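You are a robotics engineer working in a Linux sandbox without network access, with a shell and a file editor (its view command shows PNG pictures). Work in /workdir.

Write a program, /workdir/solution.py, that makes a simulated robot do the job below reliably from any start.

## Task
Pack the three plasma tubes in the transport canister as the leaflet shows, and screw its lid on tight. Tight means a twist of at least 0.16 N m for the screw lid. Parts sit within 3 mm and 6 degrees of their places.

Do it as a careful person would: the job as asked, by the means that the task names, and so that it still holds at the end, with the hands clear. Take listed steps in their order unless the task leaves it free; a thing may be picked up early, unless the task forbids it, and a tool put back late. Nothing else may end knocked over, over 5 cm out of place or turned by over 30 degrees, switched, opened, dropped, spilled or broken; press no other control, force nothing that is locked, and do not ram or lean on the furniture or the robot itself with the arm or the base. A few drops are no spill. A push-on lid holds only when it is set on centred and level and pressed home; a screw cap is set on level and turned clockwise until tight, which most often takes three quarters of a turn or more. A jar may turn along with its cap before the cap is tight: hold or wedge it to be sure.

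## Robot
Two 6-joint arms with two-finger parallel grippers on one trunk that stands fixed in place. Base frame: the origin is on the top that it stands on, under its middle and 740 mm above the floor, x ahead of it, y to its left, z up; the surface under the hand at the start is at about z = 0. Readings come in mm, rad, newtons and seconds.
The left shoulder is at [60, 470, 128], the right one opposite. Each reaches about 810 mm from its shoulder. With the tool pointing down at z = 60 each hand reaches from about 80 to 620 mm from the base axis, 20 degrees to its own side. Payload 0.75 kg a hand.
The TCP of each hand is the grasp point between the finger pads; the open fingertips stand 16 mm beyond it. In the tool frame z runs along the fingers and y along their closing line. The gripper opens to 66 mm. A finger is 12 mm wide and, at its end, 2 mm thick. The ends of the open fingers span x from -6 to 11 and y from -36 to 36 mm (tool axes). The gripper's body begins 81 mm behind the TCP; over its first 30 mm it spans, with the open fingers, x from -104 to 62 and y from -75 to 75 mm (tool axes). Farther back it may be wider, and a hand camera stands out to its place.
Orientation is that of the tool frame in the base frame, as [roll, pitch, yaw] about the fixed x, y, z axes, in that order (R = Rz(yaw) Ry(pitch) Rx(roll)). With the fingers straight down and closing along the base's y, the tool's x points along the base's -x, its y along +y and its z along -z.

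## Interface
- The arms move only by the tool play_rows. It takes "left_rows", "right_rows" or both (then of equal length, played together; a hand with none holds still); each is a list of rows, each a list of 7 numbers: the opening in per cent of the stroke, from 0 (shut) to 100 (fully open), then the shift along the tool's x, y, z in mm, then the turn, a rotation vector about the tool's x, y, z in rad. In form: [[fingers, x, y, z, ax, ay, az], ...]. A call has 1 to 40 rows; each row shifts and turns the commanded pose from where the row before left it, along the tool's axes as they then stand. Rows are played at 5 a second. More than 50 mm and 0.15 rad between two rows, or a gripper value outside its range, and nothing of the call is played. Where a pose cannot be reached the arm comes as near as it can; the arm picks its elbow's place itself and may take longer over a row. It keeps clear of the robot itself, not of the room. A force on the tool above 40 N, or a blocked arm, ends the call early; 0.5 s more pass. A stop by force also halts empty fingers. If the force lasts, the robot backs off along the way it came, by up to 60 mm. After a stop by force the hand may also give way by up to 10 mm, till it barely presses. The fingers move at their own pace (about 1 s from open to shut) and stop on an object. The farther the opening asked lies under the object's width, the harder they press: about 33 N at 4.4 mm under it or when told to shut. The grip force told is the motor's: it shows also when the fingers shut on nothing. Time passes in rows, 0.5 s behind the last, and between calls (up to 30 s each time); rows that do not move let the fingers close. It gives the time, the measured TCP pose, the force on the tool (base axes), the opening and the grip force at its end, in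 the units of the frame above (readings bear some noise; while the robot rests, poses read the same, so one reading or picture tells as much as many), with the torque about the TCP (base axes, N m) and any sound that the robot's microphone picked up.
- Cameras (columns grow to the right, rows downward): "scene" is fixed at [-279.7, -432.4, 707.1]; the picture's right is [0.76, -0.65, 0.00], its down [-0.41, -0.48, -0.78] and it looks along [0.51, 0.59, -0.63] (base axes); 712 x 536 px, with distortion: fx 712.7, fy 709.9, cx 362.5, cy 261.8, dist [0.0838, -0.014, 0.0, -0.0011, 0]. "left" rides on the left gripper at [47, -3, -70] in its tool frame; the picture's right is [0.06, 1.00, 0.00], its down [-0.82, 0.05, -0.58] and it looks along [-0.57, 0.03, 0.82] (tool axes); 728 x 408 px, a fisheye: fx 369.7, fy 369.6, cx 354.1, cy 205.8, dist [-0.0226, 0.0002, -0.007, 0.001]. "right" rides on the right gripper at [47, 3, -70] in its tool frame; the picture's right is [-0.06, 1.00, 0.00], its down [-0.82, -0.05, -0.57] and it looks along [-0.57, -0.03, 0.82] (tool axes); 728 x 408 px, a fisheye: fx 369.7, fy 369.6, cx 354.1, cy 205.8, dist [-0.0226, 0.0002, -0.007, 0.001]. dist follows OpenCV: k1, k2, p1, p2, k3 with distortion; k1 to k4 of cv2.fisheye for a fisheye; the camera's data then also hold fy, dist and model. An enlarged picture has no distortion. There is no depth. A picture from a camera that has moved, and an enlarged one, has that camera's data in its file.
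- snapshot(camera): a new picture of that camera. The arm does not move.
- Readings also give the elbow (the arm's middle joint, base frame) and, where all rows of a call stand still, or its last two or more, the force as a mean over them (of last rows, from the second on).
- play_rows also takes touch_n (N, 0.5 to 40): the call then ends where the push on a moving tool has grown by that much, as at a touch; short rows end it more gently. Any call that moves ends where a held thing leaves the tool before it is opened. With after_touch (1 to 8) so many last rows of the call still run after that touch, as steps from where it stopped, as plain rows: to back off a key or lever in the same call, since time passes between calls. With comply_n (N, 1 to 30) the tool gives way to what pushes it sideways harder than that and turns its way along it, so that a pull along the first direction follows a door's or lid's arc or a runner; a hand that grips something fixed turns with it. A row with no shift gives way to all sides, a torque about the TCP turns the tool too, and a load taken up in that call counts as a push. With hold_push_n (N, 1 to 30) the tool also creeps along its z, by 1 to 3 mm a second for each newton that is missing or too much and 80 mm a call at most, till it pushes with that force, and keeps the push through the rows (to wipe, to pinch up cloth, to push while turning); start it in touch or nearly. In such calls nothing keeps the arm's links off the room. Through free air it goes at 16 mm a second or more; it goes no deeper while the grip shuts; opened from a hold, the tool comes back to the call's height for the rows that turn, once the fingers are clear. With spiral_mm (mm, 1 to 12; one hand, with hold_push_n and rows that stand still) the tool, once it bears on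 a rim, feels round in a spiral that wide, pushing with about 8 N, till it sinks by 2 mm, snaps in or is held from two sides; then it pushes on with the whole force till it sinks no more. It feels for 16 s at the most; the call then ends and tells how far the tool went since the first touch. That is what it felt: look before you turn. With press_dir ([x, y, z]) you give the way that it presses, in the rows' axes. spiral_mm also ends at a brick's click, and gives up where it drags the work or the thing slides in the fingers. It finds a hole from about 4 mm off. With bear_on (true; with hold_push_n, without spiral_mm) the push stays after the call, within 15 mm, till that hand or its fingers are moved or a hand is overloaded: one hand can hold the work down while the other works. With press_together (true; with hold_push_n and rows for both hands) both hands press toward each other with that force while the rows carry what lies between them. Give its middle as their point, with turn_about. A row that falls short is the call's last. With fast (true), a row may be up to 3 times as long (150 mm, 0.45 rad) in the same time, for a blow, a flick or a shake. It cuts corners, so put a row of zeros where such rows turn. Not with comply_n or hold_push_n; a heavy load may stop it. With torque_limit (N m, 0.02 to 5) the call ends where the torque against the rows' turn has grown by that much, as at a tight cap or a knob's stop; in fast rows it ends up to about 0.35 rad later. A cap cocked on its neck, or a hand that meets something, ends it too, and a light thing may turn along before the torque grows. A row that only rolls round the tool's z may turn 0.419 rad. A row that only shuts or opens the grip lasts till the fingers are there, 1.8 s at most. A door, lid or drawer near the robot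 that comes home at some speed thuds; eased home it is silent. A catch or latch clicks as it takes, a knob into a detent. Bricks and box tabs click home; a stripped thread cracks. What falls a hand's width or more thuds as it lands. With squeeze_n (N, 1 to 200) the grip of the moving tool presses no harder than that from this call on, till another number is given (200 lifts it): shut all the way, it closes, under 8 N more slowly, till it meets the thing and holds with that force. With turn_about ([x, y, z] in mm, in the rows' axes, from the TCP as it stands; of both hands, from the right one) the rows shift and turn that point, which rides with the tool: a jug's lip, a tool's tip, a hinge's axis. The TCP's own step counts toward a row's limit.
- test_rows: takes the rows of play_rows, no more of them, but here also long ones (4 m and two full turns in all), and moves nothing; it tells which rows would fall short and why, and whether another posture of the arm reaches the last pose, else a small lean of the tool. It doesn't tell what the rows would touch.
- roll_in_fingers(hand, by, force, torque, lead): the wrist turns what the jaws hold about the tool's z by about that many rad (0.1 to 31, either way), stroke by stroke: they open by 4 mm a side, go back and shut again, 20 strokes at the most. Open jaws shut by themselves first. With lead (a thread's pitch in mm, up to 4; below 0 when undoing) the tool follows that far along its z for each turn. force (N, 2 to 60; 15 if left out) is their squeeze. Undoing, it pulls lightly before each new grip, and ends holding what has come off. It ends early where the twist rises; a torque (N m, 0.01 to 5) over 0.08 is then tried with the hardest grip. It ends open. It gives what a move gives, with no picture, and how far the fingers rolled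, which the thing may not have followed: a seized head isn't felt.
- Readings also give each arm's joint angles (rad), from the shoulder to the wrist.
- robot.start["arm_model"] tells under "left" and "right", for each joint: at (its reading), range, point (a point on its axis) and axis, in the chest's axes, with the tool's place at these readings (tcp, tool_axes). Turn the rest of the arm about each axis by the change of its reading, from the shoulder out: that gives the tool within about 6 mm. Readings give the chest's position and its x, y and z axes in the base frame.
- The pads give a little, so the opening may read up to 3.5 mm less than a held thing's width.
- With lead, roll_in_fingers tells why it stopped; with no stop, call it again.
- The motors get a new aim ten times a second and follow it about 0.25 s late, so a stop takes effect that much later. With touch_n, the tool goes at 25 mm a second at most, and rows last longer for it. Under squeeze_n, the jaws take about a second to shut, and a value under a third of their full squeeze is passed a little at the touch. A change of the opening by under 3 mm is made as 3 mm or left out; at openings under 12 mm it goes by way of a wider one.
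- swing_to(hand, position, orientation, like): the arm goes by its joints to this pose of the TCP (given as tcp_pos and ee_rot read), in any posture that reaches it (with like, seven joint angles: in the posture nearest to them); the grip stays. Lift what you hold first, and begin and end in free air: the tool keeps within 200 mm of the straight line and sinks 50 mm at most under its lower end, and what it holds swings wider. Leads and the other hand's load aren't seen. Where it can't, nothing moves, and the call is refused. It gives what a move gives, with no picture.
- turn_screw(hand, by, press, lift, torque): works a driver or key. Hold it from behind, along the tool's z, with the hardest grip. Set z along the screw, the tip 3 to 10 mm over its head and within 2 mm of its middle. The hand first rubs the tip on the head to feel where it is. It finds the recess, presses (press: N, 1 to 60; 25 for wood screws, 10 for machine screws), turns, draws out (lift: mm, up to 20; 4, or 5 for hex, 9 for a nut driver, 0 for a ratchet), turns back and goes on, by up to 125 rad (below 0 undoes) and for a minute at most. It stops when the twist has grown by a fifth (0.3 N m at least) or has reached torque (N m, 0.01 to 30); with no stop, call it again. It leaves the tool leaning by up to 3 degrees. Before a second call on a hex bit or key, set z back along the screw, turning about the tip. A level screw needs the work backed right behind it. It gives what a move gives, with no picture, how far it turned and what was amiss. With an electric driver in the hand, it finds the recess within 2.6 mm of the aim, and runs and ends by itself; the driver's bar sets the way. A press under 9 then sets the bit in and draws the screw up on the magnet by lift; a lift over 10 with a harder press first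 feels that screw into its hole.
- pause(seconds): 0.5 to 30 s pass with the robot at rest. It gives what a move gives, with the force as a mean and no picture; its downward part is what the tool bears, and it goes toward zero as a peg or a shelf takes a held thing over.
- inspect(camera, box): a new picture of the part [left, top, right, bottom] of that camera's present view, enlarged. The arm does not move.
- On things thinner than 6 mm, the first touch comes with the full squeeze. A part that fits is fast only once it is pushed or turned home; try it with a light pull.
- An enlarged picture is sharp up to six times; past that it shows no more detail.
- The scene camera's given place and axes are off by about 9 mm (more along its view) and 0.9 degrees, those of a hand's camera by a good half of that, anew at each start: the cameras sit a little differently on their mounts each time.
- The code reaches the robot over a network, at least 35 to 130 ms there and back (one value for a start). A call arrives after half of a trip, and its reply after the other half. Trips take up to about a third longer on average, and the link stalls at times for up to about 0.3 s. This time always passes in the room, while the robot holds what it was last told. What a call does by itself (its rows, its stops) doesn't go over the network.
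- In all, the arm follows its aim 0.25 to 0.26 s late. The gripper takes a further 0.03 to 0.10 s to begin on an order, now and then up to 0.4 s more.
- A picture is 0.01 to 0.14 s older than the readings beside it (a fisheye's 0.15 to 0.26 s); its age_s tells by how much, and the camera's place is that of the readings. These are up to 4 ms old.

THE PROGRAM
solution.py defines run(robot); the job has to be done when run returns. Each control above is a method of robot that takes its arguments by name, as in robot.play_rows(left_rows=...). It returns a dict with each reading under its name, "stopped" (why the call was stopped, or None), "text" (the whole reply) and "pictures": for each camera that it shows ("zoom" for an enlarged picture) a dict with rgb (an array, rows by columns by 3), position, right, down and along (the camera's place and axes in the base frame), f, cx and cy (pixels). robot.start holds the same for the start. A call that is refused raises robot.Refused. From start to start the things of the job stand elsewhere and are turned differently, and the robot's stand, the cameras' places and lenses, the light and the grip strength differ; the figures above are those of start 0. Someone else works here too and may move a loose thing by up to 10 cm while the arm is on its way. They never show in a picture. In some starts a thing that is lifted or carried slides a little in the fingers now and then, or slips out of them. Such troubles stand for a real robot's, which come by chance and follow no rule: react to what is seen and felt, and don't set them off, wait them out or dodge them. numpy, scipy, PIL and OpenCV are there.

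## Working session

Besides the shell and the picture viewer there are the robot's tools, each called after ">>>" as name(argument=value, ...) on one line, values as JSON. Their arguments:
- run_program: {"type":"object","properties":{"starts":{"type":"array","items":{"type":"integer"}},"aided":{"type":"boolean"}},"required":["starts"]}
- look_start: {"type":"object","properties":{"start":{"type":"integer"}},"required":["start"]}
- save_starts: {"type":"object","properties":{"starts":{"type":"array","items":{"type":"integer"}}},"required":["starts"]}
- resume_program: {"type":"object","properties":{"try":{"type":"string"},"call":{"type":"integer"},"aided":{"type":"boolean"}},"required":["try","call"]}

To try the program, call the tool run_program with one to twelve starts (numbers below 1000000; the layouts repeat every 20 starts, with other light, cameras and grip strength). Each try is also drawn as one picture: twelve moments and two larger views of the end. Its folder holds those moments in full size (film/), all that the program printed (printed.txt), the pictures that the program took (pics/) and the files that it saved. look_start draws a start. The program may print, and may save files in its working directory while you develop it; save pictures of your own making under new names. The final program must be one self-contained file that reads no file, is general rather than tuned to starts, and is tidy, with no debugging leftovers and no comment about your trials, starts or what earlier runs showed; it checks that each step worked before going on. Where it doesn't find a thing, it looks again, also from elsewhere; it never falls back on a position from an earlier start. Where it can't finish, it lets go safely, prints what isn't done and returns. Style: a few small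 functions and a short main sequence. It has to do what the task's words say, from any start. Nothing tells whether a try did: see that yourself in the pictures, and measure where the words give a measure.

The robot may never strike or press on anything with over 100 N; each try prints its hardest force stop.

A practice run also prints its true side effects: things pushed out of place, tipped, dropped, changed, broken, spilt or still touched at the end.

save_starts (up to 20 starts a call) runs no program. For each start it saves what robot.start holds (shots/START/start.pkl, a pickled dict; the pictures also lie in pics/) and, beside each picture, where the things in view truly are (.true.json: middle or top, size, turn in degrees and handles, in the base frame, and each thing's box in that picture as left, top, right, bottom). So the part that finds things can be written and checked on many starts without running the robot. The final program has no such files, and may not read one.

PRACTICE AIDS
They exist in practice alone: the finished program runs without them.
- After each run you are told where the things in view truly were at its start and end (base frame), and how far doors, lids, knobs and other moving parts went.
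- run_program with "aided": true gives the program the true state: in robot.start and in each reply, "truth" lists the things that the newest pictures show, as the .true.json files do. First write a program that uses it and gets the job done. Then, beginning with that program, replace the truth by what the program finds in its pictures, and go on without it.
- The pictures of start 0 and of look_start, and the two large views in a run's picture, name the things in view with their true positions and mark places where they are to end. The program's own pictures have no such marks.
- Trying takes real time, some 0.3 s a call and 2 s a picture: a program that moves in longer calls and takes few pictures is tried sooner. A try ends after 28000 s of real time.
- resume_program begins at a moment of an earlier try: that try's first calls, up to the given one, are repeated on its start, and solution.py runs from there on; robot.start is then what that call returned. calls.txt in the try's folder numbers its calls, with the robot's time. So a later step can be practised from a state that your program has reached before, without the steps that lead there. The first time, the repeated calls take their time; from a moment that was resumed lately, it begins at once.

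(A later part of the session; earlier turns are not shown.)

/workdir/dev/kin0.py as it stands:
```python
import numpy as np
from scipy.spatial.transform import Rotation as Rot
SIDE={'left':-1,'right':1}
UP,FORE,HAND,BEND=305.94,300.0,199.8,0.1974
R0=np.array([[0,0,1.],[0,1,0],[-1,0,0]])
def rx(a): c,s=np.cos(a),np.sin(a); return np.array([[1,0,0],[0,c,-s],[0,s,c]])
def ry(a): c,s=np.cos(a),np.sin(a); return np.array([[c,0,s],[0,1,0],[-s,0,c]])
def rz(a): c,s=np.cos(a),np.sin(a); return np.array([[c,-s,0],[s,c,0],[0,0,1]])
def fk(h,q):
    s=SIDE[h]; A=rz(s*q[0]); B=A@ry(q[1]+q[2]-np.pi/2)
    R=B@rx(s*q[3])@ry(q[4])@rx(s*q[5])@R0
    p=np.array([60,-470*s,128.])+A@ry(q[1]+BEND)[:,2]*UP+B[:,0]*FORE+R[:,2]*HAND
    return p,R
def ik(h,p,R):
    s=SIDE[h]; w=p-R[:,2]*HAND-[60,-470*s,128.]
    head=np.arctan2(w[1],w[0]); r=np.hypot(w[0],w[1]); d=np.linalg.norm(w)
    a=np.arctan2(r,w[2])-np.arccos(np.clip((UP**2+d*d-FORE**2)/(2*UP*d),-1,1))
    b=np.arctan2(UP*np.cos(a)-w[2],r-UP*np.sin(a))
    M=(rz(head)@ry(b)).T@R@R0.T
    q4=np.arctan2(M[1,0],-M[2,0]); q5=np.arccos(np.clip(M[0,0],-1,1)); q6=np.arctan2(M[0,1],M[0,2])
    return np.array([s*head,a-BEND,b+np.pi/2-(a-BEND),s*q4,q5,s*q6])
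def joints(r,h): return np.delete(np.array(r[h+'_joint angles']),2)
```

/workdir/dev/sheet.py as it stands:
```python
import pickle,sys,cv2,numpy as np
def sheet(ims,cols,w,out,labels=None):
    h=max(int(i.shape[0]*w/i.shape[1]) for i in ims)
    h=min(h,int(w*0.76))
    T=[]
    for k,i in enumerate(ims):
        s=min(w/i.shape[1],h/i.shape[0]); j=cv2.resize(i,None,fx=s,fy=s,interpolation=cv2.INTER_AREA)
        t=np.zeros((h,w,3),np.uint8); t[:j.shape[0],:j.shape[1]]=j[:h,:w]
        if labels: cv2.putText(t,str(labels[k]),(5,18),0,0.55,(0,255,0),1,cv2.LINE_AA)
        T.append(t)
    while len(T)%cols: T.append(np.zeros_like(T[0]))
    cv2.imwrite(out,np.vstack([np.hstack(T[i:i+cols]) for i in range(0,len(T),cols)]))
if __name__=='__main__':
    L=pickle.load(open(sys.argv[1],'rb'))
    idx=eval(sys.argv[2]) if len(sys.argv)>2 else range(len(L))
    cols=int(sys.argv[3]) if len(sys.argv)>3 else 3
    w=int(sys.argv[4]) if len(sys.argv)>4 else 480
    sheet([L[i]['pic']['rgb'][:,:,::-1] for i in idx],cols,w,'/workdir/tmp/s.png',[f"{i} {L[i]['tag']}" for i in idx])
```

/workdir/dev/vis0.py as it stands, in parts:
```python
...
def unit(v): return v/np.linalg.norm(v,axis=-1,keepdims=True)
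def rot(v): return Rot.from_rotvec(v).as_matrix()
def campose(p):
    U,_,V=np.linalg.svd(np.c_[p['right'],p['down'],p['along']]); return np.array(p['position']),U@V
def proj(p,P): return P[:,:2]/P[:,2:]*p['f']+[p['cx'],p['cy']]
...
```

View /workdir/tmp/s.png

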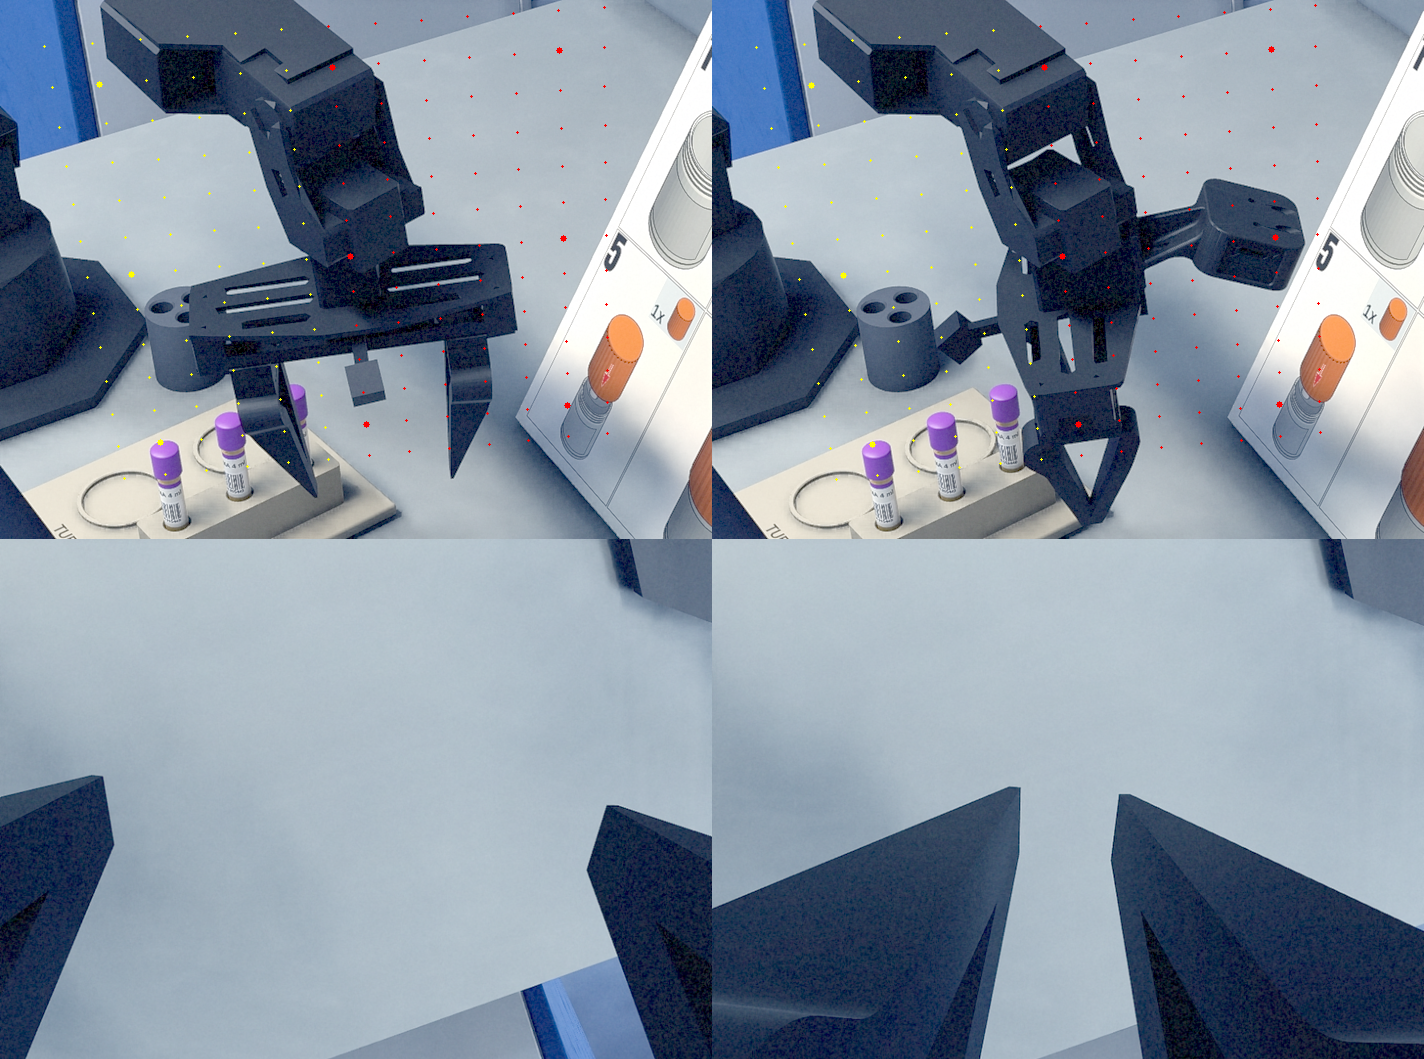

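```bash
cd /workdir; cat > tmp/fing.py <<'EOF'
import sys,pickle; sys.path.insert(0,'dev')
from vis0 import *; from kin0 import *
np.set_printoptions(precision=2, suppress=True, linewidth=200)
def fitline(P):
    v=cv2.fitLine(P.astype(np.float32),cv2.DIST_HUBER,0,.01,.01).ravel(); return np.cross([v[2],v[3],1],[v[2]+v[0],v[3]+v[1],1])
obs=[]
for st in (14,19):
    L=pickle.load(open(f'runs/008_start{st}/log.pkl','rb'))
    for l in L:
        if not l['tag'].startswith('tips') or l['tag']=='tips0': continue
        h=l['cam'];p=l['pic'];g=cv2.resize(p['rgb'].astype(np.float32).mean(2),None,fx=4,fy=4,interpolation=cv2.INTER_CUBIC)
        bg=np.median(g[600:1000,800:2000]); m=(g<bg*0.55).astype(np.uint8); m[:700]=0; m[2100:]=0
        cs=sorted(cv2.findContours(m,cv2.RETR_EXTERNAL,cv2.CHAIN_APPROX_NONE)[0],key=cv2.contourArea)[-2:]
        for c in cs:
            c=(c[:,0]+.5)/4-.5; top=c[np.argmin(c[:,1])]; s=-1 if c[:,0].mean()<350 else 1
            mid=np.mean([((x[:,0]+.5)/4)[np.argmin(x[:,0,1])][0] for x in cs])
            inner=np.array([r[np.argmin(s*r[:,0])] for y in np.arange(top[1]+8,top[1]+190) for r in [c[abs(c[:,1]-y)<.3]] if len(r)])
            outer=np.array([r[np.argmin(r[:,1])] for x in top[0]+s*np.arange(16,90) for r in [c[abs(c[:,0]-x)<.3]] if len(r)])
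            L2=fitline(inner[:45]);L3=fitline(inner[75:]);L1=fitline(outer)
            B=np.cross(L2,L3);B=B[:2]/B[2]
            A=np.cross(L2,[0,1,-top[1]-.4]);A=A[:2]/A[2]
            obs.append(dict(key=(st,h),s=s,gap=l['read'][h+'_finger_gap'],A=A,B=B,L1=L1/np.hypot(*L1[:2]),L3=L3/np.hypot(*L3[:2]),p=p))
def nominal(h):
    s=SIDE[h]; a=unit(np.array([-.574,-.034*s,.818])); r=np.array([-.06*s,.998,0]); r=unit(r-a*(r@a)); return np.array([47.,3*s,-70]),np.c_[r,np.cross(a,r),a]
keys=sorted({o['key'] for o in obs})
def res(x):
    out=[];g=x[24:]
    for o in obs:
        k=keys.index(o['key']);t,R=nominal(o['key'][1]);t=t+x[6*k:6*k+3];R=rot(np.radians(x[6*k+3:6*k+6]))@R
        P=np.array([[g[0],g[2],16],[g[1],g[2],g[3]],[g[4],g[5],-10],[g[6],g[7],16],[g[8],g[9],-10]]);P[:,1]=(P[:,1]+o['gap']/2)*o['s']
        u=proj(o['p'],(P-t)@R);H=np.c_[u,np.ones(5)]
        out+=[*(u[0]-o['A']),*(u[1]-o['B']),H[2]@o['L3'],H[3]@o['L1'],H[4]@o['L1']]
    return np.r_[out,(x[:24].reshape(4,6)/[3,3,3,.3,.3,.3]).ravel()*.5,(g[0]+g[1])*3]
s=least_squares(res,np.r_[np.zeros(24),6,-6,0,16,-10,1,6,2,10,12],loss='soft_l1')
print(s.x[:24].reshape(4,6),s.x[24:]);print(s.fun[:len(obs)*7].reshape(-1,7).std(0), [o['gap'] for o in obs][:6:2])
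EOF
python3 tmp/fing.py
cat > tmp/pole.py <<'EOF'
import sys,pickle; sys.path.insert(0,'dev')
from vis0 import *; from kin0 import *
from sheet import sheet
ims=[]
for st in (8,16,35,26,23,14):
    p=pickle.load(open(f'shots/{st}/start.pkl','rb'))['pictures']['scene'];t,R=campose(p)
    im=(255*(p['rgb'][:,:,::-1]/255.)**0.5).astype(np.uint8).copy()
    def P(X): return cv2.projectPoints((np.array(X,float)-t)@R,np.zeros(3),np.zeros(3),np.array([[p['f'],0,p['cx']],[0,p['fy'],p['cy']],[0,0,1]]),p['dist'])[0][:,0]
    for z,r in ((0,45),(40,45),(80,30),(200,20),(300,20),(400,20),(500,20),(600,20)):
        a=np.linspace(0,6.283,30); cv2.polylines(im,[P(np.c_[r*np.cos(a),r*np.sin(a),a*0+z]).astype(int)],0,(0,0,255))
    for y in (470,-470):
        for z,r in ((15,105),(80,60)): cv2.polylines(im,[P(np.c_[60+r*np.cos(a),y+r*np.sin(a),a*0+z]).astype(int)],0,(0,255,255))
    ims.append(im)
sheet(ims,3,500,'tmp/s.png')
EOF
python3 tmp/pole.py
```

```text
Traceback (most recent call last):
  File "/workdir/tmp/fing.py", line 19, in <module>
    L2=fitline(inner[:45]);L3=fitline(inner[75:]);L1=fitline(outer)
                              ~~~~~~~^^^^^^^^^^^^
  File "/workdir/tmp/fing.py", line 5, in fitline
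    v=cv2.fitLine(P.astype(np.float32),cv2.DIST_HUBER,0,.01,.01).ravel(); return np.cross([v[2],v[3],1],[v[2]+v[0],v[3]+v[1],1])
      ~~~~~~~~~~~^^^^^^^^^^^^^^^^^^^^^^^^^^^^^^^^^^^^^^^^^^^^^^^
cv2.error: OpenCV(4.12.0) /io/opencv/modules/imgproc/src/linefit.cpp:50: error: (-215:Assertion failed) count > 0 in function 'fitLine2D_wods'
```

View /workdir/tmp/s.png

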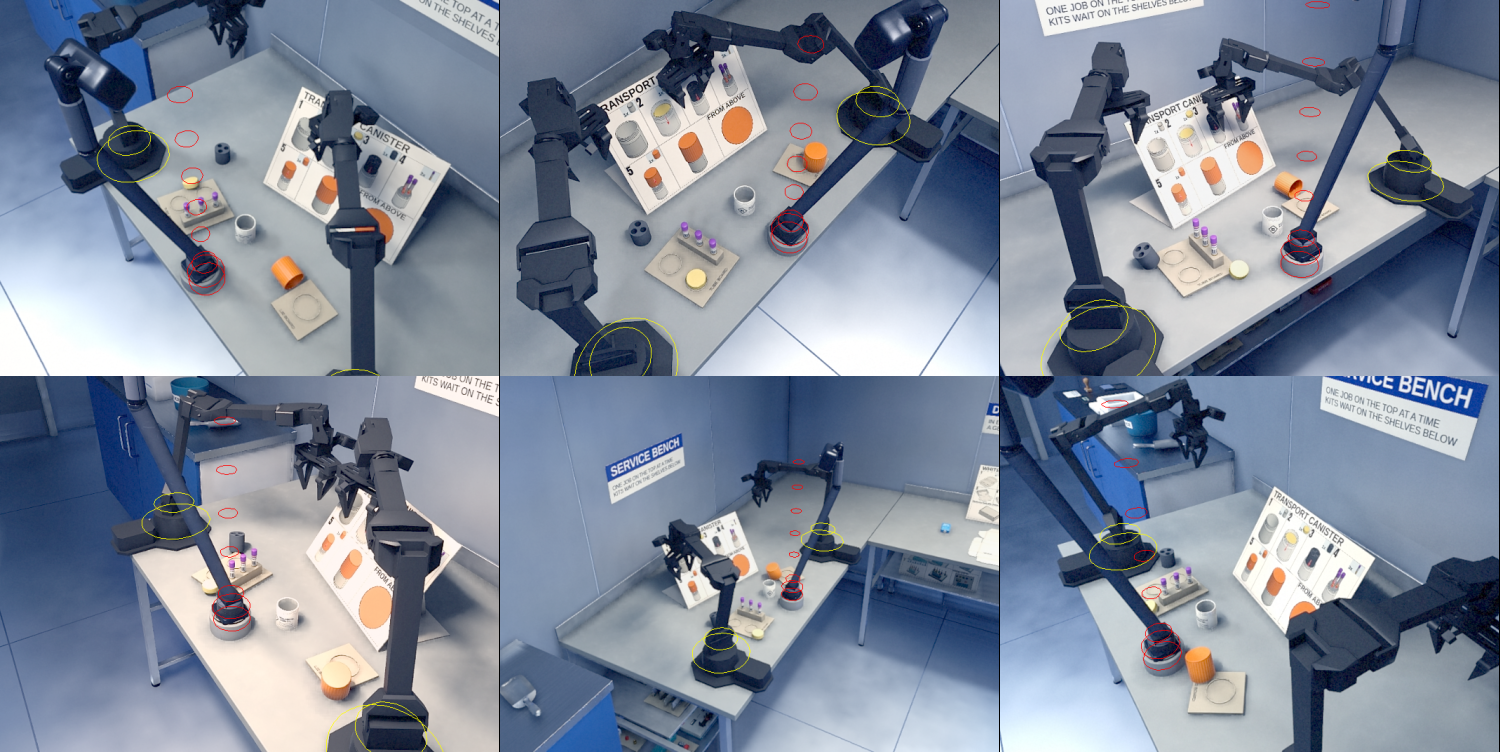

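```bash
cd /workdir; python3 - <<'EOF'
import sys,pickle; sys.path.insert(0,'dev')
from vis0 import *
np.set_printoptions(precision=0, suppress=True)
for st,uvs in ((8,[(120,215),(200,295),(275,370)]),(16,[(572,160),(500,240),(425,312)]),(9,[(135,60),(215,180),(285,290)])):
    p=pickle.load(open(f'shots/{st}/start.pkl','rb'))['pictures']['scene'];t,R=campose(p)
    for uv in uvs:
        n=cv2.undistortPoints(np.array([[uv]],float),np.array([[p['f'],0,p['cx']],[0,p['fy'],p['cy']],[0,0,1]]),p['dist'])[0,0]
        d=R@np.r_[n,1]; print(st,t-d*t[1]/d[1],end='; ')
EOF
sed -i 's/m=(g<bg\*0.55).astype(np.uint8); m\[:700\]=0; m\[2100:\]=0/m=(g<bg*0.5).astype(np.uint8); m[:700]=0; m[1800:]=0/; s/            L2=fitline/            if len(inner)<110 or len(outer)<30: continue\n            L2=fitline/' tmp/fing.py; python3 tmp/fing.py
```

```text
8 [-170.    0.  580.]; 8 [-113.    0.  394.]; 8 [-29.   0. 122.]; 16 [-169.    0.  565.]; 16 [-115.    0.  383.]; 16 [-19.   0. 108.]; 9 [-178.    0.  581.]; 9 [-116.    0.  397.]; 9 [-39.   0. 157.]; [[-5.04 -1.46  4.9  -0.04 -0.48 -0.11]
 [-3.28 -3.36 -3.65  0.05 -0.13 -0.24]
 [-0.14 -2.01  3.96  0.63 -0.25 -0.68]
 [-8.32 -1.86  5.1  -0.11 -0.26  0.02]] [  5.04  -5.02   0.    16.   -13.85   2.44   5.1    1.38  10.47  13.  ]
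[ 0.73  0.79  4.24 23.   20.9   0.48  0.36] [66.0, 40.0, 13.0]
```

```bash
cd /workdir
python3 - <<'EOF'
import sys,pickle; sys.path.insert(0,'dev')
from vis0 import *; from kin0 import *
import kin0
np.set_printoptions(precision=4, suppress=True, linewidth=200)
D=[]
for f in ('007_start16','007_start10','007_start0','008_start14','008_start19'):
    for l in pickle.load(open(f'runs/{f}/log.pkl','rb')):
        if l['cam']!='scene':
            h=l['cam'];r=l['read'];D.append((h,joints(r,h),np.array(r[h+'_tcp_pos']),Rot.from_euler('xyz',r[h+'_ee_rot']).as_matrix(),*campose(l['pic'])))
for i in range(40):
    r=pickle.load(open(f'shots/{i}/start.pkl','rb'))
    for h in SIDE: D.append((h,joints(r,h),np.array(r[h+'_tcp_pos']),Rot.from_euler('xyz',r[h+'_ee_rot']).as_matrix(),*campose(r['pictures'][h])))
for h in SIDE:
    for sl in (slice(0,-80),slice(-80,None)):
        E=[d for d in D[sl] if d[0]==h]
        m=np.array([d[3].T@(d[4]-d[2]) for d in E]);RR=Rot.from_matrix([d[3].T@d[5] for d in E])
        print(h,len(E),m.mean(0),m.std(0),RR.mean().as_matrix()[:,[0,2]].T.ravel(),(RR*RR.mean().inv()).as_rotvec().std(0))
def res(x):
    kin0.UP,kin0.FORE,kin0.HAND,kin0.BEND=x
    return np.ravel([fk(d[0],d[1])[0]-d[2] for d in D])
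s=least_squares(res,[305.94,300,199.8,.1974]);print(s.x,s.fun.std())
s=pickle.load(open('shots/14/start.pkl','rb'))['arm_model']['right'];print(s['point'],s['tcp'],s['at'])
EOF
```

```text
left 92 [ 47.1922  -2.8938 -70.0428] [0.4385 0.5648 0.1801] [ 0.0594  0.9982  0.0002 -0.5741  0.034   0.8181] [0.001  0.001  0.0008]
left 40 [ 47.2286  -2.9477 -69.9242] [0.4482 0.4488 0.1296] [ 0.0595  0.9982  0.0003 -0.5741  0.034   0.8181] [0.0011 0.001  0.0012]
right 17 [ 47.3909   2.2395 -69.1843] [0.6988 0.5016 0.3344] [-0.0599  0.9982  0.0013 -0.5734 -0.0355  0.8185] [0.0012 0.0014 0.0017]
right 40 [ 47.1521   2.8062 -69.4837] [0.5937 0.4083 0.1788] [-0.0597  0.9982  0.0001 -0.5742 -0.0344  0.818 ] [0.0009 0.0011 0.0012]
[305.8871 300.0233 199.7273   0.196 ] 0.24647349013243336
[[60.0, -470.0, -48.0], [60.0, -470.0, 0.0], [60.0, -470.0, 0.0], [99.2, -470.0, 303.4], [298.4, -470.0, 285.6], [398.0, -470.0, 276.6], [397.0, -470.2, 171.9]] [396.2, -470.4, 76.9] [0.0, -0.06737, 0.0, 1.72735, -0.00209, 1.49086, -0.00279]
```

```bash
cd /workdir; cat > dev/p1_geometry.py <<'EOF'
"""Pack pad, foam insert and three plasma tubes in the canister and screw its lid on.

Lengths are in mm, angles in rad. A pose is a 4 x 4 matrix in the base frame. Every part is
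a cylinder whose outline is fitted to the edges in the pictures of the hand cameras.
"""
from collections import namedtuple

import cv2
import numpy as np
from scipy.optimize import least_squares
from scipy.spatial.transform import Rotation

X, Y, Z = np.eye(3)
DEG = np.pi / 180


class Failed(Exception):
    """A step could not be done."""


# ---------------------------------------------------------------- geometry

def unit(v):
    return v / np.maximum(np.linalg.norm(v, axis=-1, keepdims=True), 1e-12)


def angle(a, b):
    return np.arccos(np.clip(unit(a) @ unit(b), -1, 1))


def turn(vector):
    """Rotation matrix of a rotation vector."""
    return cv2.Rodrigues(np.array(vector, float))[0]


def turn_of(matrix):
    return Rotation.from_matrix(matrix).as_rotvec()


def turn_onto(a, b):
    """The smallest rotation that takes direction a to direction b."""
    return turn(unit(np.cross(a, b + 1e-7 * np.array([1, 2, 3]))) * angle(a, b))


def pose(place=(0, 0, 0), axes=np.eye(3)):
    matrix = np.eye(4)
    matrix[:3, :3], matrix[:3, 3] = axes, place
    return matrix


def apply(frame, points):
    return np.asarray(points, float) @ frame[:3, :3].T + frame[:3, 3]


def shifted(frame, shift):
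    return pose(frame[:3, 3] + shift, frame[:3, :3])


def downward(yaw, pitch=0.0):
    """Axes of a tool that points down; pitch swings its fingers toward its camera's side."""
    return turn(Z * yaw) @ np.diag([-1.0, 1, -1]) @ turn(Y * pitch)


class Cylinder(namedtuple("Cylinder", "centre axis")):
    """Where a part is; the axis points to the end that belongs on top."""

    def moved(self, frame):
        return Cylinder(apply(frame, self.centre), frame[:3, :3] @ self.axis)

    def at(self, height):
        return self.centre + height * self.axis

    def nudged(self, x):
        """Shifted by x[:3] and tilted by x[3:5] degrees."""
        tilt = turn_onto(Z, self.axis)[:, :2] @ x[3:5] * DEG
        return Cylinder(self.centre + x[:3], unit(self.axis + tilt))


# ---------------------------------------------------------------- arm model

SIDES = {"left": -1, "right": 1}
UPPER_ARM, FOREARM, HAND, ELBOW_BEND = 305.9, 300.0, 199.75, 0.196
JOINT_LOW = np.array([-3.0, -1.7, 0.3, -2.9, 0.3, -2.95])
JOINT_HIGH = np.array([3.0, 1.15, 2.85, 2.9, 2.12, 2.95])
FLANGE = np.array([[0, 0, 1.0], [0, 1, 0], [-1, 0, 0]])


def shoulder(side):
    return np.array([60, -470 * side, 128.0])


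def tool_pose(side, q):
    """Forward kinematics of the six joints."""
    waist = turn(Z * side * q[0])
    fore = waist @ turn(Y * (q[1] + q[2] - np.pi / 2))
    axes = fore @ turn(X * side * q[3]) @ turn(Y * q[4]) @ turn(X * side * q[5]) @ FLANGE
    upper = waist @ turn(Y * (q[1] + ELBOW_BEND))
    return pose(shoulder(side) + UPPER_ARM * upper[:, 2] + FOREARM * fore[:, 0] + HAND * axes[:, 2], axes)


def joints_for(side, frame):
    """Inverse kinematics, elbow up."""
    wrist = frame[:3, 3] - HAND * frame[:3, 2] - shoulder(side)
    heading, out, span = np.arctan2(wrist[1], wrist[0]), np.hypot(*wrist[:2]), np.linalg.norm(wrist)
    cosine = (UPPER_ARM ** 2 + span ** 2 - FOREARM ** 2) / (2 * UPPER_ARM * span)
    lean = np.arctan2(out, wrist[2]) - np.arccos(np.clip(cosine, -1, 1))
    dip = np.arctan2(UPPER_ARM * np.cos(lean) - wrist[2], out - UPPER_ARM * np.sin(lean))
    m = (turn(Z * heading) @ turn(Y * dip)).T @ frame[:3, :3] @ FLANGE.T
    return np.array([side * heading, lean - ELBOW_BEND, dip + np.pi / 2 - lean + ELBOW_BEND,
                     side * np.arctan2(m[1, 0], -m[2, 0]), np.arccos(np.clip(m[0, 0], -1, 1)),
                     side * np.arctan2(m[0, 1], m[0, 2])])


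def camera_mount(side):
    """The hand camera's given pose in the tool frame."""
    along = unit(np.array([-0.574, -0.034 * side, 0.818]))
    down = unit(np.cross(along, [-0.0596 * side, 0.9982, 0]))
    return pose([47.2, 2.9 * side, -69.7 + 0.25 * side], np.c_[np.cross(down, along), down, along])


EOF
cat > dev/p2_edges.py <<'EOF'
# ---------------------------------------------------------------- edge fitting

BRIGHT = np.array([1, 1, 1]) / 3          # tints: weights on the logarithms of red, green, blue
DARK = -BRIGHT
YELLOW = np.array([-1.2, 2.2, -1.0])
ORANGE = np.array([1.0, -0.6, -0.4])
PURPLE = np.array([0.6, -1.2, 0.6])
TAN = np.array([1.0, 0, -1.0])

Edges = namedtuple("Edges", "points normals tints")


class View:
    """An undistorted picture, the camera's pose, and the pixels that the hand hides."""

    def __init__(self, picture, camera):
        self.rgb = cv2.GaussianBlur(picture["rgb"].astype(np.float32), (0, 0), 1.0)
        self.f, self.middle = picture["f"], np.array([picture["cx"], picture["cy"]])
        self.eye, self.axes = camera[:3, 3], camera[:3, :3]
        self.size = np.array(self.rgb.shape[1::-1])
        self.hidden = np.zeros(self.rgb.shape[:2], np.uint8)

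    def project(self, points):
        p = (points - self.eye) @ self.axes
        return p[..., :2] / np.maximum(p[..., 2:], 1.0) * self.f + self.middle

    def ray(self, pixel):
        pixel = (np.asarray(pixel, float) - self.middle) / self.f
        return unit(np.concatenate([pixel, np.ones_like(pixel[..., :1])], -1) @ self.axes.T)

    def on_plane(self, pixel, height):
        ray = self.ray(pixel)
        return self.eye + ray * (height - self.eye[2]) / np.minimum(ray[..., 2:], -1e-3)

    def scale(self, point):
        """Pixels to the mm near a point."""
        return self.f / max((point - self.eye) @ self.axes[:, 2], 20.0)

    def hide(self, points, grow=4):
        hull = cv2.convexHull(np.clip(self.project(points), -2e4, 2e4).astype(np.int32))
        cv2.fillConvexPoly(self.hidden, hull, 1)
        cv2.polylines(self.hidden, [hull], True, 1, 2 * grow)

    def shows(self, pixels):
        inside = np.all((pixels > 2) & (pixels < self.size - 3), -1)
        u, v = np.moveaxis(np.clip(pixels, 0, self.size - 1).astype(int), -1, 0)
        return inside & (self.hidden[v, u] == 0)

    def colours(self, pixels):
        """Colours at an n x m array of pixels."""
        return cv2.remap(self.rgb, pixels.astype(np.float32), None, cv2.INTER_LINEAR,
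                         borderMode=cv2.BORDER_REPLICATE)


def shades(rgb):
    return np.log(rgb + 12)


def edges(eye, points, tangents, inward, tint):
    """Edge points with the outward normals of their planes of sight; the tint lies inward."""
    normals = unit(np.cross(points - eye, tangents))
    normals *= -np.sign(np.sum(normals * inward, -1, keepdims=True))
    return Edges(points, normals, np.tile(tint, (len(points), 1)))


def joined(*lists):
    return Edges(*map(np.vstack, zip(*lists)))


def line(eye, a, b, inward, tint, count=16):
    return edges(eye, np.linspace(a, b, count), b - a, inward, tint)


def spokes(eye, centre, axis, angles):
    """Directions round an axis, counted from the side that faces the eye."""
    toward = unit(eye - centre - ((eye - centre) @ axis) * axis)
    return np.outer(np.cos(angles), toward) + np.outer(np.sin(angles), np.cross(axis, toward))


def circle(eye, centre, axis, radius, tint, start=-np.pi, end=np.pi, count=60):
    out = spokes(eye, centre, axis, start + (end - start) * (np.arange(count) + 0.5) / count)
    return edges(eye, centre + radius * out, np.cross(axis, out), -out, tint)


def grazing(eye, place, radius):
    """The angle round a cylinder at which the line of sight grazes it."""
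    return np.arccos(min(radius / np.linalg.norm(np.cross(eye - place.centre, place.axis)), 0.999))


def flanks(eye, place, radius, low, high, tint, count=16):
    limit = grazing(eye, place, radius)
    return joined(*[line(eye, place.at(low) + radius * out, place.at(high) + radius * out, -out, tint, count)
                    for out in spokes(eye, place.centre, place.axis, np.array([limit, -limit]))])


def outline(eye, place, radius, low, high, tint, bevel=0.0, count=40):
    """The silhouette of a cylinder with rounded edges."""
    radius, low, high = radius - bevel, low + bevel, high - bevel
    limit, level = grazing(eye, place, radius), (eye - place.centre) @ place.axis
    inset = 0.1 * (high - low)
    parts = [flanks(eye, place, radius, low + inset, high - inset, tint, int(4 + 6 * (high - low) / radius))]
    for end, faces_eye in ((low, level < low), (high, level > high)):
        arc = circle(eye, place.at(end), place.axis, radius, tint, limit if faces_eye else -limit,
                     2 * np.pi - limit if faces_eye else limit, count)
        away = np.sum(arc.normals * (arc.points - place.at((low + high) / 2)), -1, keepdims=True)
        parts.append(arc._replace(normals=arc.normals * np.sign(away)))
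    whole = joined(*parts)
    return whole._replace(points=whole.points + bevel * whole.normals)


def search(view, model, reach):
    """For each edge point, the pixel nearby along its normal where its tint falls off most."""
    pixels, across = view.project(model.points), unit((model.normals @ view.axes)[:, :2])
    steps = np.arange(-np.ceil(reach) - 4, np.ceil(reach) + 4.1, 0.5)
    track = pixels[:, None] + across[:, None] * steps[:, None]
    rgb = view.colours(track)
    tint = np.einsum("nmc,nc->nm", shades(rgb), model.tints)
    steps, seen = steps[4:-4], view.shows(track[:, 4:-4])
    fall = (tint[:, :-8] - tint[:, 8:]) * seen
    rows, best = np.arange(len(pixels)), np.argmax(fall * np.exp(-0.5 * (steps / reach) ** 2), 1)
    slope = np.linalg.norm(rgb[:, 2:-6] - rgb[:, 6:-2], axis=-1)
    weight = slope ** 4 * (np.abs(steps - steps[best, None]) <= 2) + 1e-9
    offset = weight @ steps / weight.sum(1)
    visible = view.shows(pixels)
    return pixels + across * offset[:, None], across, visible & (fall[rows, best] > 0.05), visible


Fit = namedtuple("Fit", "x share visible")


def fit(view, shape, spread, reach, x=None):
    """Adjust the parameters of shape(x), zero give or take spread, till its edges lie on the picture's.

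    Gives them with the share of the visible edge points that match and the share that is visible.
    """
    spread = np.array(spread, float)
    x = np.zeros(len(spread)) if x is None else np.array(x, float)
    for width in np.r_[np.geomspace(max(reach, 3), 2.5, int(3 + 2 * np.log2(max(reach, 3)))), 2.5]:
        model = shape(x)
        found, across, good, visible = search(view, model, width)
        pixels = view.project(model.points)
        slopes = np.array([np.sum((view.project(shape(x + dx).points) - pixels) * across, 1) / 0.02
                           for dx in 0.02 * np.eye(len(x))]).T
        miss, step = np.sum((found - pixels) * across, 1), np.zeros(len(x))
        for tolerance in (width, width / 2, width / 3, width / 3):
            weight = good / (1 + ((miss - slopes @ step) / tolerance) ** 2) ** 2 / (1 + width / 3) ** 2
            step = np.linalg.solve(slopes.T * weight @ slopes + np.diag(spread ** -2),
                                   slopes.T @ (weight * miss) - x / spread ** 2)
        x = x + step
    matched = good & (np.abs(miss - slopes @ step) < 1.5)
    return Fit(x, matched.sum() / max(visible.sum(), 1), visible.mean())


def contrast(view, points, across, tints, width):
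    """Mean fall of the tint across edges, for many trial sets of points at once."""
    pixels = view.project(points)
    falls = []
    for chunk in np.array_split(pixels, len(pixels) // 20000 + 1):
        inner, outer = (shades(view.colours(chunk + side * width * across)) for side in (-1, 1))
        falls.append(np.tanh(2 * np.sum((inner - outer) * tints, -1)) * view.shows(chunk))
    return np.vstack(falls).mean(1)


EOF
cat > tmp/fing2.py <<'EOF'
import pickle,sys
exec(open('dev/p1_geometry.py').read()+open('dev/p2_edges.py').read())
np.set_printoptions(precision=2, suppress=True, linewidth=200)
def fingers(eye,g,gap):
    out=[]
    for s in (1,-1):
        P=np.array([[g[0],g[2],16],[g[1],g[2],16],[g[3],g[4],-10],[g[5],g[6],16],[g[7],g[8],-10]]);P[:,1]=(P[:,1]+gap/2)*s
        A,B,C,D,E=P
        out+=[line(eye,A+.15*(B-A),B+.1*(A-B),s*Y,DARK,10),line(eye,B+.05*(C-B),C,s*Y,DARK,12),line(eye,D+.05*(E-D),E,-s*Y-X,DARK,12),line(eye,A+.3*(D-A),A+.7*(D-A),-Z,DARK,3)]
    return joined(*out)
def to_cam(e,x,M):
    # express the effect of a mount error as a motion of the model
    F=M@np.linalg.inv(M@pose(x[:3],turn(x[3:]*DEG)))
    return Edges(apply(F,e.points),e.normals@F[:3,:3].T,e.tints)
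g=np.array([6,-5,0,-13.8,2.4,6,1.4,11,13.])
obs=[]
for st in (14,19):
    for l in pickle.load(open(f'runs/008_start{st}/log.pkl','rb')):
        if l['tag'] in('tips100','tips60','tips20'): obs.append(dict(key=(st,l['cam']),p=l['pic'],gap=l['read'][l['cam']+'_finger_gap'],w=1))
for st in range(40):
    r=pickle.load(open(f'shots/{st}/start.pkl','rb'))
    for h in SIDES:
        p=r['pictures'][h];K=np.array([[p['f'],0,p['cx']],[0,p['fy'],p['cy']],[0,0,1]]);Kn=np.array([[600,0,350],[0,600,300],[0,0,1.]])
        im=cv2.fisheye.undistortImage(p['rgb'],K,p['dist'],Knew=Kn,new_size=(728,600))
        obs.append(dict(key=(100+st,h),p=dict(rgb=im,f=600,cx=350,cy=300),gap=66,w=.3))
keys=sorted({o['key'] for o in obs});XS={}
grid=np.mgrid[-12:12.1:1,-12:12.1:1,-12:12.1:2].reshape(3,-1).T
for o in obs:
    o['M']=M=camera_mount(SIDES[o['key'][1]]);o['v']=v=View(o['p'],M)
    if o['key'] not in XS:
        e=fingers(v.eye,g,o['gap']);sc=contrast(v,e.points-(grid@M[:3,:3].T)[:,None],unit((e.normals@v.axes)[:,:2]),e.tints,5)
        XS[o['key']]=fit(v,lambda x:to_cam(e,x,M),[5,5,5,.3,.3,.3],8,np.r_[grid[np.argmax(sc)],0,0,0]).x
for it in range(5):
    rows=[];rhs=[]
    n=len(keys)*6+9
    for o in obs:
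        k=keys.index(o['key']);v=o['v'];x=XS[o['key']]
        f=lambda x,g:to_cam(fingers(v.eye,g,o['gap']),x,o['M'])
        e=f(x,g);found,ac,good,_=search(v,e,6 if it<3 else 3);px=v.project(e.points);miss=((found-px)*ac).sum(1)
        J=np.zeros((len(px),n))
        for j in range(6): J[:,6*k+j]=((v.project(f(x+.01*np.eye(6)[j],g).points)-px)*ac).sum(1)/.01
        for j in range(9): J[:,j-9]=((v.project(f(x,g+.01*np.eye(9)[j]).points)-px)*ac).sum(1)/.01
        w=good/(1+(miss/(2 if it<3 else .7))**2)*o['w'];rows.append(J*w[:,None]);rhs.append(miss*w);o['miss']=np.median(abs(miss))
    S=np.r_[np.tile([3,3,3,.3,.3,.3],len(keys)),np.ones(9)*100];xa=np.concatenate([XS[k] for k in keys]+[np.zeros(9)])
    J=np.vstack(rows);d=np.linalg.solve(J.T@J+np.diag(S**-2.),J.T@np.concatenate(rhs)-xa/S**2);g=g+d[-9:]
    for i,k in enumerate(keys): XS[k]=XS[k]+d[6*i:6*i+6]
    print(g,np.median([o['miss'] for o in obs[:12]]),np.median([o['miss'] for o in obs[12:]]),np.max([o['miss'] for o in obs]))
A=np.array([XS[k] for k in keys]);print(A.mean(0),A.std(0),abs(A).max(0));print(A[:4]);print([ (k,XS[k]) for k in keys if k[0] in (114,119,116,110,100) and k[1]=='left'])
EOF
time python3 tmp/fing2.py
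```

```text
[  9.09  -1.04  -0.09 -10.51   2.54   9.11   1.42  14.09  13.4 ] 0.7941930795067904 0.6462282853846963 3.3596638170483035
[  9.05  -0.94  -0.09 -10.33   2.52   9.09   1.44  14.01  13.69] 0.34590284825702977 0.460206014417994 1.458954238643074
[  9.04  -0.92  -0.09 -10.28   2.51   9.08   1.45  13.99  13.75] 0.28951605560307314 0.3698275497899146 1.1961884308760369
[  9.04  -0.93  -0.09 -10.28   2.51   9.08   1.44  13.99  13.76] 0.2811399399130555 0.3184874561741484 1.1508681939645393
[  9.04  -0.93  -0.09 -10.27   2.51   9.08   1.44  13.99  13.77] 0.2621249782705839 0.32613573950325236 1.2130960241973425
[-0.2  -0.39  0.57  0.01  0.   -0.02] [2.61 3.1  5.42 0.05 0.06 0.17] [ 6.09  7.47 11.75  0.15  0.28  0.91]
[[-1.62 -1.39  4.97 -0.14  0.06 -0.07]
 [-3.18  2.54 -3.07  0.15  0.05 -0.23]
 [-1.97 -5.15  1.5  -0.03 -0.09 -0.91]
 [-1.78  1.61  6.83  0.09  0.28  0.12]]
[((100, 'left'), array([-1.06,  1.6 ,  0.25, -0.03,  0.  , -0.21])), ((110, 'left'), array([-4.31,  1.94, -4.85, -0.02, -0.05, -0.15])), ((114, 'left'), array([-1.38, -1.06,  5.06,  0.01, -0.01, -0.03])), ((116, 'left'), array([ 1.24, -0.25,  1.55,  0.01,  0.03, -0.09])), ((119, 'left'), array([-1.75, -4.25,  1.07,  0.08, -0.06, -0.04]))]
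real	0m10.517s
user	0m10.756s
sys	0m1.126s
```

```bash
cd /workdir; python3 - <<'EOF'
s=open('dev/p2_edges.py').read()
s=s.replace('''TAN = np.array([1.0, 0, -1.0])
''','''TAN = np.array([1.0, 0, -1.0])
ANY = np.zeros(3)                         # an edge between any two colours
''')
s=s.replace('''    tint = np.einsum("nmc,nc->nm", shades(rgb), model.tints)
    steps, seen = steps[4:-4], view.shows(track[:, 4:-4])
    fall = (tint[:, :-8] - tint[:, 8:]) * seen
''','''    change, steps = shades(rgb[:, :-8]) - shades(rgb[:, 8:]), steps[4:-4]
    fall = np.where(model.tints.any(1)[:, None], np.einsum("nmc,nc->nm", change, model.tints),
                    np.abs(change).mean(-1)) * view.shows(track[:, 4:-4])
''')
open('dev/p2_edges.py','w').write(s)
EOF
cat > dev/p4_arm.py <<'EOF'
# ---------------------------------------------------------------- arms

STROKE = 66.0
TIP = 16.0                                 # the fingertips' place along the tool's z
PAD_X = 3.5                                # the middle of the finger pads along the tool's x


def finger_corners(gap, side):
    """The tip's near, far and outer corner and a point on the inner and the outer edge."""
    corners = np.array([[9, -0.1, TIP], [-0.9, -0.1, TIP], [9.1, 1.45, TIP], [-10.3, 2.5, -10], [14, 13.8, -10]])
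    return (corners + Y * gap / 2) * [1, side, 1]


def finger_edges(eye, gap):
    lists = []
    for side in (1, -1):
        near, far, outer, inner_edge, outer_edge = finger_corners(gap, side)
        lists += [line(eye, 0.85 * near + 0.15 * far, 0.9 * far + 0.1 * near, side * Y, DARK, 10),
                  line(eye, 0.95 * far + 0.05 * inner_edge, inner_edge, side * Y, DARK, 12),
                  line(eye, 0.95 * outer + 0.05 * outer_edge, outer_edge, -side * Y - X, DARK, 12)]
    return joined(*lists)


def finger_hull(gap, side):
    near, far, outer, inner_edge, outer_edge = finger_corners(gap, side)
    return np.array([near, far, outer, far + 2.6 * (inner_edge - far), outer + 2.4 * (outer_edge - outer)])


class Arm:
    """One arm, with what has been learnt about its joint offsets, friction and camera."""

    def __init__(self, robot, name):
        self.robot, self.name, self.side = robot, name, SIDES[name]
        self.offsets = np.zeros(6)
        self.mount = camera_mount(self.side)
        self.lead = 1e-3 * np.array([[-5.0, -28, -9, -3, -5, -4], [5, 0, 8, 3, 5, 4]])
        self.opening = STROKE
        self.note(robot.start)
        self.aim = self.q.copy()

    def note(self, reply):
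        axes = Rotation.from_euler("xyz", reply[self.name + "_ee_rot"]).as_matrix()
        self.q = joints_for(self.side, pose(reply[self.name + "_tcp_pos"], axes))
        self.gap = reply[self.name + "_finger_gap"]
        self.reply = reply

    def pose(self):
        return tool_pose(self.side, self.q + self.offsets)

    def joints(self, frame):
        return joints_for(self.side, frame) - self.offsets

    def reaches(self, frame, margin=0.0):
        q = self.joints(frame)
        return bool(np.all((q > JOINT_LOW + margin) & (q < JOINT_HIGH - margin)))

    # ---- moving

    def play(self, rows, **options):
        """Play rows; gives the reason if they were stopped."""
        rows = [[100 * self.opening / STROKE, *map(float, row)] for row in rows]
        for first in range(0, len(rows), 40):
            self.note(self.robot.play_rows(**{self.name + "_rows": rows[first:first + 40]}, **options))
            if self.reply["stopped"]:
                self.aim = self.q.copy()
                return self.reply["stopped"]
        return None

    def rows_to(self, aim):
        """Rows that take the commanded joints to these values."""
        change = np.linalg.inv(tool_pose(self.side, self.aim)) @ tool_pose(self.side, aim)
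        count = int(max(np.linalg.norm(change[:3, 3]) / 45, np.linalg.norm(turn_of(change[:3, :3])) / 0.14)) + 1
        frames = [tool_pose(self.side, q) for q in np.linspace(self.aim, aim, count + 1)]
        self.aim = aim
        steps = [np.linalg.inv(a) @ b for a, b in zip(frames, frames[1:])]
        return [[*step[:3, 3], *turn_of(step[:3, :3])] for step in steps]

    def drive(self, path, free=True, **options):
        """Go through joint values, leading each joint's command by what its friction takes."""
        rows, last, way = [], self.q.copy(), np.zeros(6, int)
        for q in path:
            moving = np.abs(q - last) > 0.0012
            way = np.where(moving, np.sign(q - last), way).astype(int)
            last = np.where(moving, q, last)
            rows += self.rows_to(np.where(moving, q + np.where(way > 0, self.lead[1], self.lead[0]), self.aim))
        stopped = self.play(rows + [np.zeros(6)], **options)
        if free and not stopped:
            for joint in np.flatnonzero(way):
                end = int(way[joint] > 0)
                change = np.clip(self.aim[joint] - self.q[joint] - self.lead[end, joint], -0.02, 0.02)
                self.lead[end, joint] += change
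                self.lead[1 - end, joint] += 0.5 * change * (joint != 1)
        return stopped

    def between(self, start, goal, step=25.0):
        """Poses along a straight line, with the wrist rolling the way that its range allows."""
        rolls = [self.side * joints_for(self.side, frame)[5] for frame in (start, goal)]
        a, b = (frame[:3, :3] @ turn(-Z * roll) for frame, roll in zip((start, goal), rolls))
        swing, shift = turn_of(a.T @ b), goal[:3, 3] - start[:3, 3]
        count = int(max(np.linalg.norm(shift) / step, np.linalg.norm(turn_of(start[:3, :3].T @ goal[:3, :3])) / 0.11,
                        abs(rolls[1] - rolls[0]) / 0.13)) + 1
        return [pose(start[:3, 3] + t * shift, a @ turn(t * swing) @ turn(Z * (rolls[0] + t * (rolls[1] - rolls[0]))))
                for t in np.arange(1, count + 1) / count]

    def move(self, goal, step=25.0, **options):
        return self.drive([self.joints(frame) for frame in self.between(self.pose(), goal, step)], **options)

    def grip(self, opening, **options):
        self.opening = float(np.clip(opening, 0, STROKE))
        self.play([np.zeros(6)], **options)

    # ---- looking

    def picture(self, centre, radius):
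        """An enlarged picture of a ball given in the tool frame."""
        lens = self.robot.start["pictures"][self.name]
        p = apply(np.linalg.inv(self.mount), centre)
        u, v = np.array([lens["cx"], lens["cy"]]) + lens["f"] * angle(p, Z) * unit(p[:2])
        half = max(lens["f"] * np.arctan(radius / np.linalg.norm(p)), 55)
        height, width = lens["rgb"].shape[:2]
        u, v = np.clip(u, 0, width), np.clip(v, 0, height)
        tall = max(min(0.6 * half, v, height - v), 16)
        box = [max(u - half, 0), max(v - tall, 0), min(u + half, width), min(v + tall, height)]
        return self.robot.inspect(camera=self.name, box=[int(b) for b in box])["pictures"]["zoom"]

    def look(self, centre, radius):
        """A view of a ball given in the base frame."""
        picture = self.picture(apply(np.linalg.inv(self.pose()), centre), radius)
        axes = Rotation.from_matrix(np.c_[picture["right"], picture["down"], picture["along"]]).as_matrix()
        self.q = joints_for(self.side, pose(picture["position"], axes) @ np.linalg.inv(camera_mount(self.side)))
        view = View(picture, self.pose() @ self.mount)
        for side in (1, -1):
            view.hide(apply(self.pose(), finger_hull(self.gap, side)))
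        return view

    def find_mount(self):
        """Find where the camera sits from where it sees the open fingers."""
        given = camera_mount(self.side)
        view = View(self.picture(np.array([0, 0, 12.0]), 52), given)
        model = finger_edges(view.eye, self.gap)

        def shape(x):
            frame = given @ np.linalg.inv(given @ pose(x[:3], turn(x[3:] * DEG)))
            return Edges(apply(frame, model.points), model.normals @ frame[:3, :3].T, model.tints)

        trials = np.mgrid[-11:11.1, -11:11.1, -18:18.1:2].reshape(3, -1).T
        scores = contrast(view, model.points - (trials @ view.axes.T)[:, None],
                          unit((model.normals @ view.axes)[:, :2]), model.tints, 5)
        found = fit(view, shape, [5, 5, 6, 0.1, 0.1, 0.3], 8, np.r_[trials[np.argmax(scores)], 0, 0, 0])
        self.mount = given @ pose(found.x[:3], turn(found.x[3:] * DEG))
        return found.share > 0.7


EOF
cat > dev/debug.py <<'EOF'
# ---- development logging
import pickle, time
np.set_printoptions(precision=2, suppress=True, linewidth=200)
LOG, TEXT, STATE = [], [], {}
def say(*a):
    TEXT.append(f"[{STATE.get('n',0)} p{len(LOG)-1}] " + " ".join(f"{x:.2f}" if isinstance(x, (float, np.floating)) else str(x) for x in a))
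class Spy:
    def __init__(s, robot):
        s._r, s.start, s.Refused = robot, robot.start, robot.Refused
        STATE['truth'] = robot.start.get('truth'); STATE['n'] = 0
    def __getattr__(s, name):
        def call(**kw):
            STATE['n'] += 1
            r = getattr(s._r, name)(**kw)
            if r.get('truth') and r.get('pictures'): STATE['truth'] = r['truth']
            if 'time_s' in r: STATE['read'] = {k: v for k, v in r.items() if k not in ('pictures', 'truth')}
            if r.get('stopped'): say('STOPPED', name, r['stopped'])
            snd = [l for l in r['text'].split('\n') if 'sound' in l.lower() or 'heard' in l.lower()]
            if snd: say('SOUND', snd)
            if name in ('inspect', 'snapshot'):
                p = dict(list(r['pictures'].values())[0]); p['jpg'] = cv2.imencode('.jpg', p.pop('rgb')[:, :, ::-1], [1, 97, cv2.IMWRITE_JPEG_SAMPLING_FACTOR, cv2.IMWRITE_JPEG_SAMPLING_FACTOR_444])[1].tobytes()
                LOG.append(dict(n=STATE['n'], cam=kw['camera'], pic=p, truth=r.get('truth'), read=STATE.get('read'), fits=[]))
            return r
        return call
_look, _fit = Arm.look, fit
def _look2(self, *a, **k):
    v = _look(self, *a, **k); v.entry = LOG[-1]
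    LOG[-1].update(tool=self.pose(), mount=self.mount.copy(), gap=self.gap, q=self.q.copy(), offsets=self.offsets.copy())
    return v
Arm.look = _look2
def fit(view, shape, *a, **k):
    r = _fit(view, shape, *a, **k)
    getattr(view, 'entry', LOG[-1])['fits'].append((view.project(shape(r.x).points).astype(np.float32), r.share))
    return r
def truth(name, near=None):
    T = [t for t in STATE['truth'] if t['name'] == name]
    if near is not None: T.sort(key=lambda t: np.linalg.norm(np.array(t['centre'][:2]) - near[:2]))
    return T[0] if T else None
_run = run
def run(robot):
    try:
        _run(Spy(robot))
    except Exception:
        import traceback; say(traceback.format_exc()); print('CRASH', traceback.format_exc()[-300:])
    pickle.dump(LOG, open('log.pkl', 'wb')); open('say.txt', 'w').write("\n".join(TEXT) + "\n")
EOF
cat > dev/t_servo.py <<'EOF'
def run(robot):
    L=Arm(robot,'left'); Rr=Arm(robot,'right')
    Rr.move(pose([250,-450,200],downward(0)))
    L.move(pose([200,250,230],downward(0)))
    say(L.find_mount(), L.mount[:3,3])
    can=np.array(truth('transport canister')['centre'])
    base=np.r_[can[:2]+[10,0],140]
    L.move(pose(base+[0,0,40],downward(0)))
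    rng=np.random.default_rng(0)
    for k in range(14):
        g=pose(base+rng.normal(size=3)*(6 if k<8 else 1.2),downward(0))
        o=[]
        for it in range(4):
            L.move(g,step=10); o.append(np.round(L.pose()[:3,3]-g[:3,3],1)); o.append(np.round((L.q-L.joints(g))*1e3).astype(int))
        L.look(can+[0,0,31],42)
        say(*o,'| cam',L.pose()[:3,3]-g[:3,3])
    say(L.lead*1e3)
    for yaw in (-60,-20,30,70):
        L.move(pose(base+[0,0,20],downward(yaw*DEG,0.2*(yaw>0)))); L.look(can+[0,0,31],48)
EOF
cat dev/p1_geometry.py dev/p2_edges.py dev/p4_arm.py dev/t_servo.py dev/debug.py > solution.py
```

```text
(no output)
```

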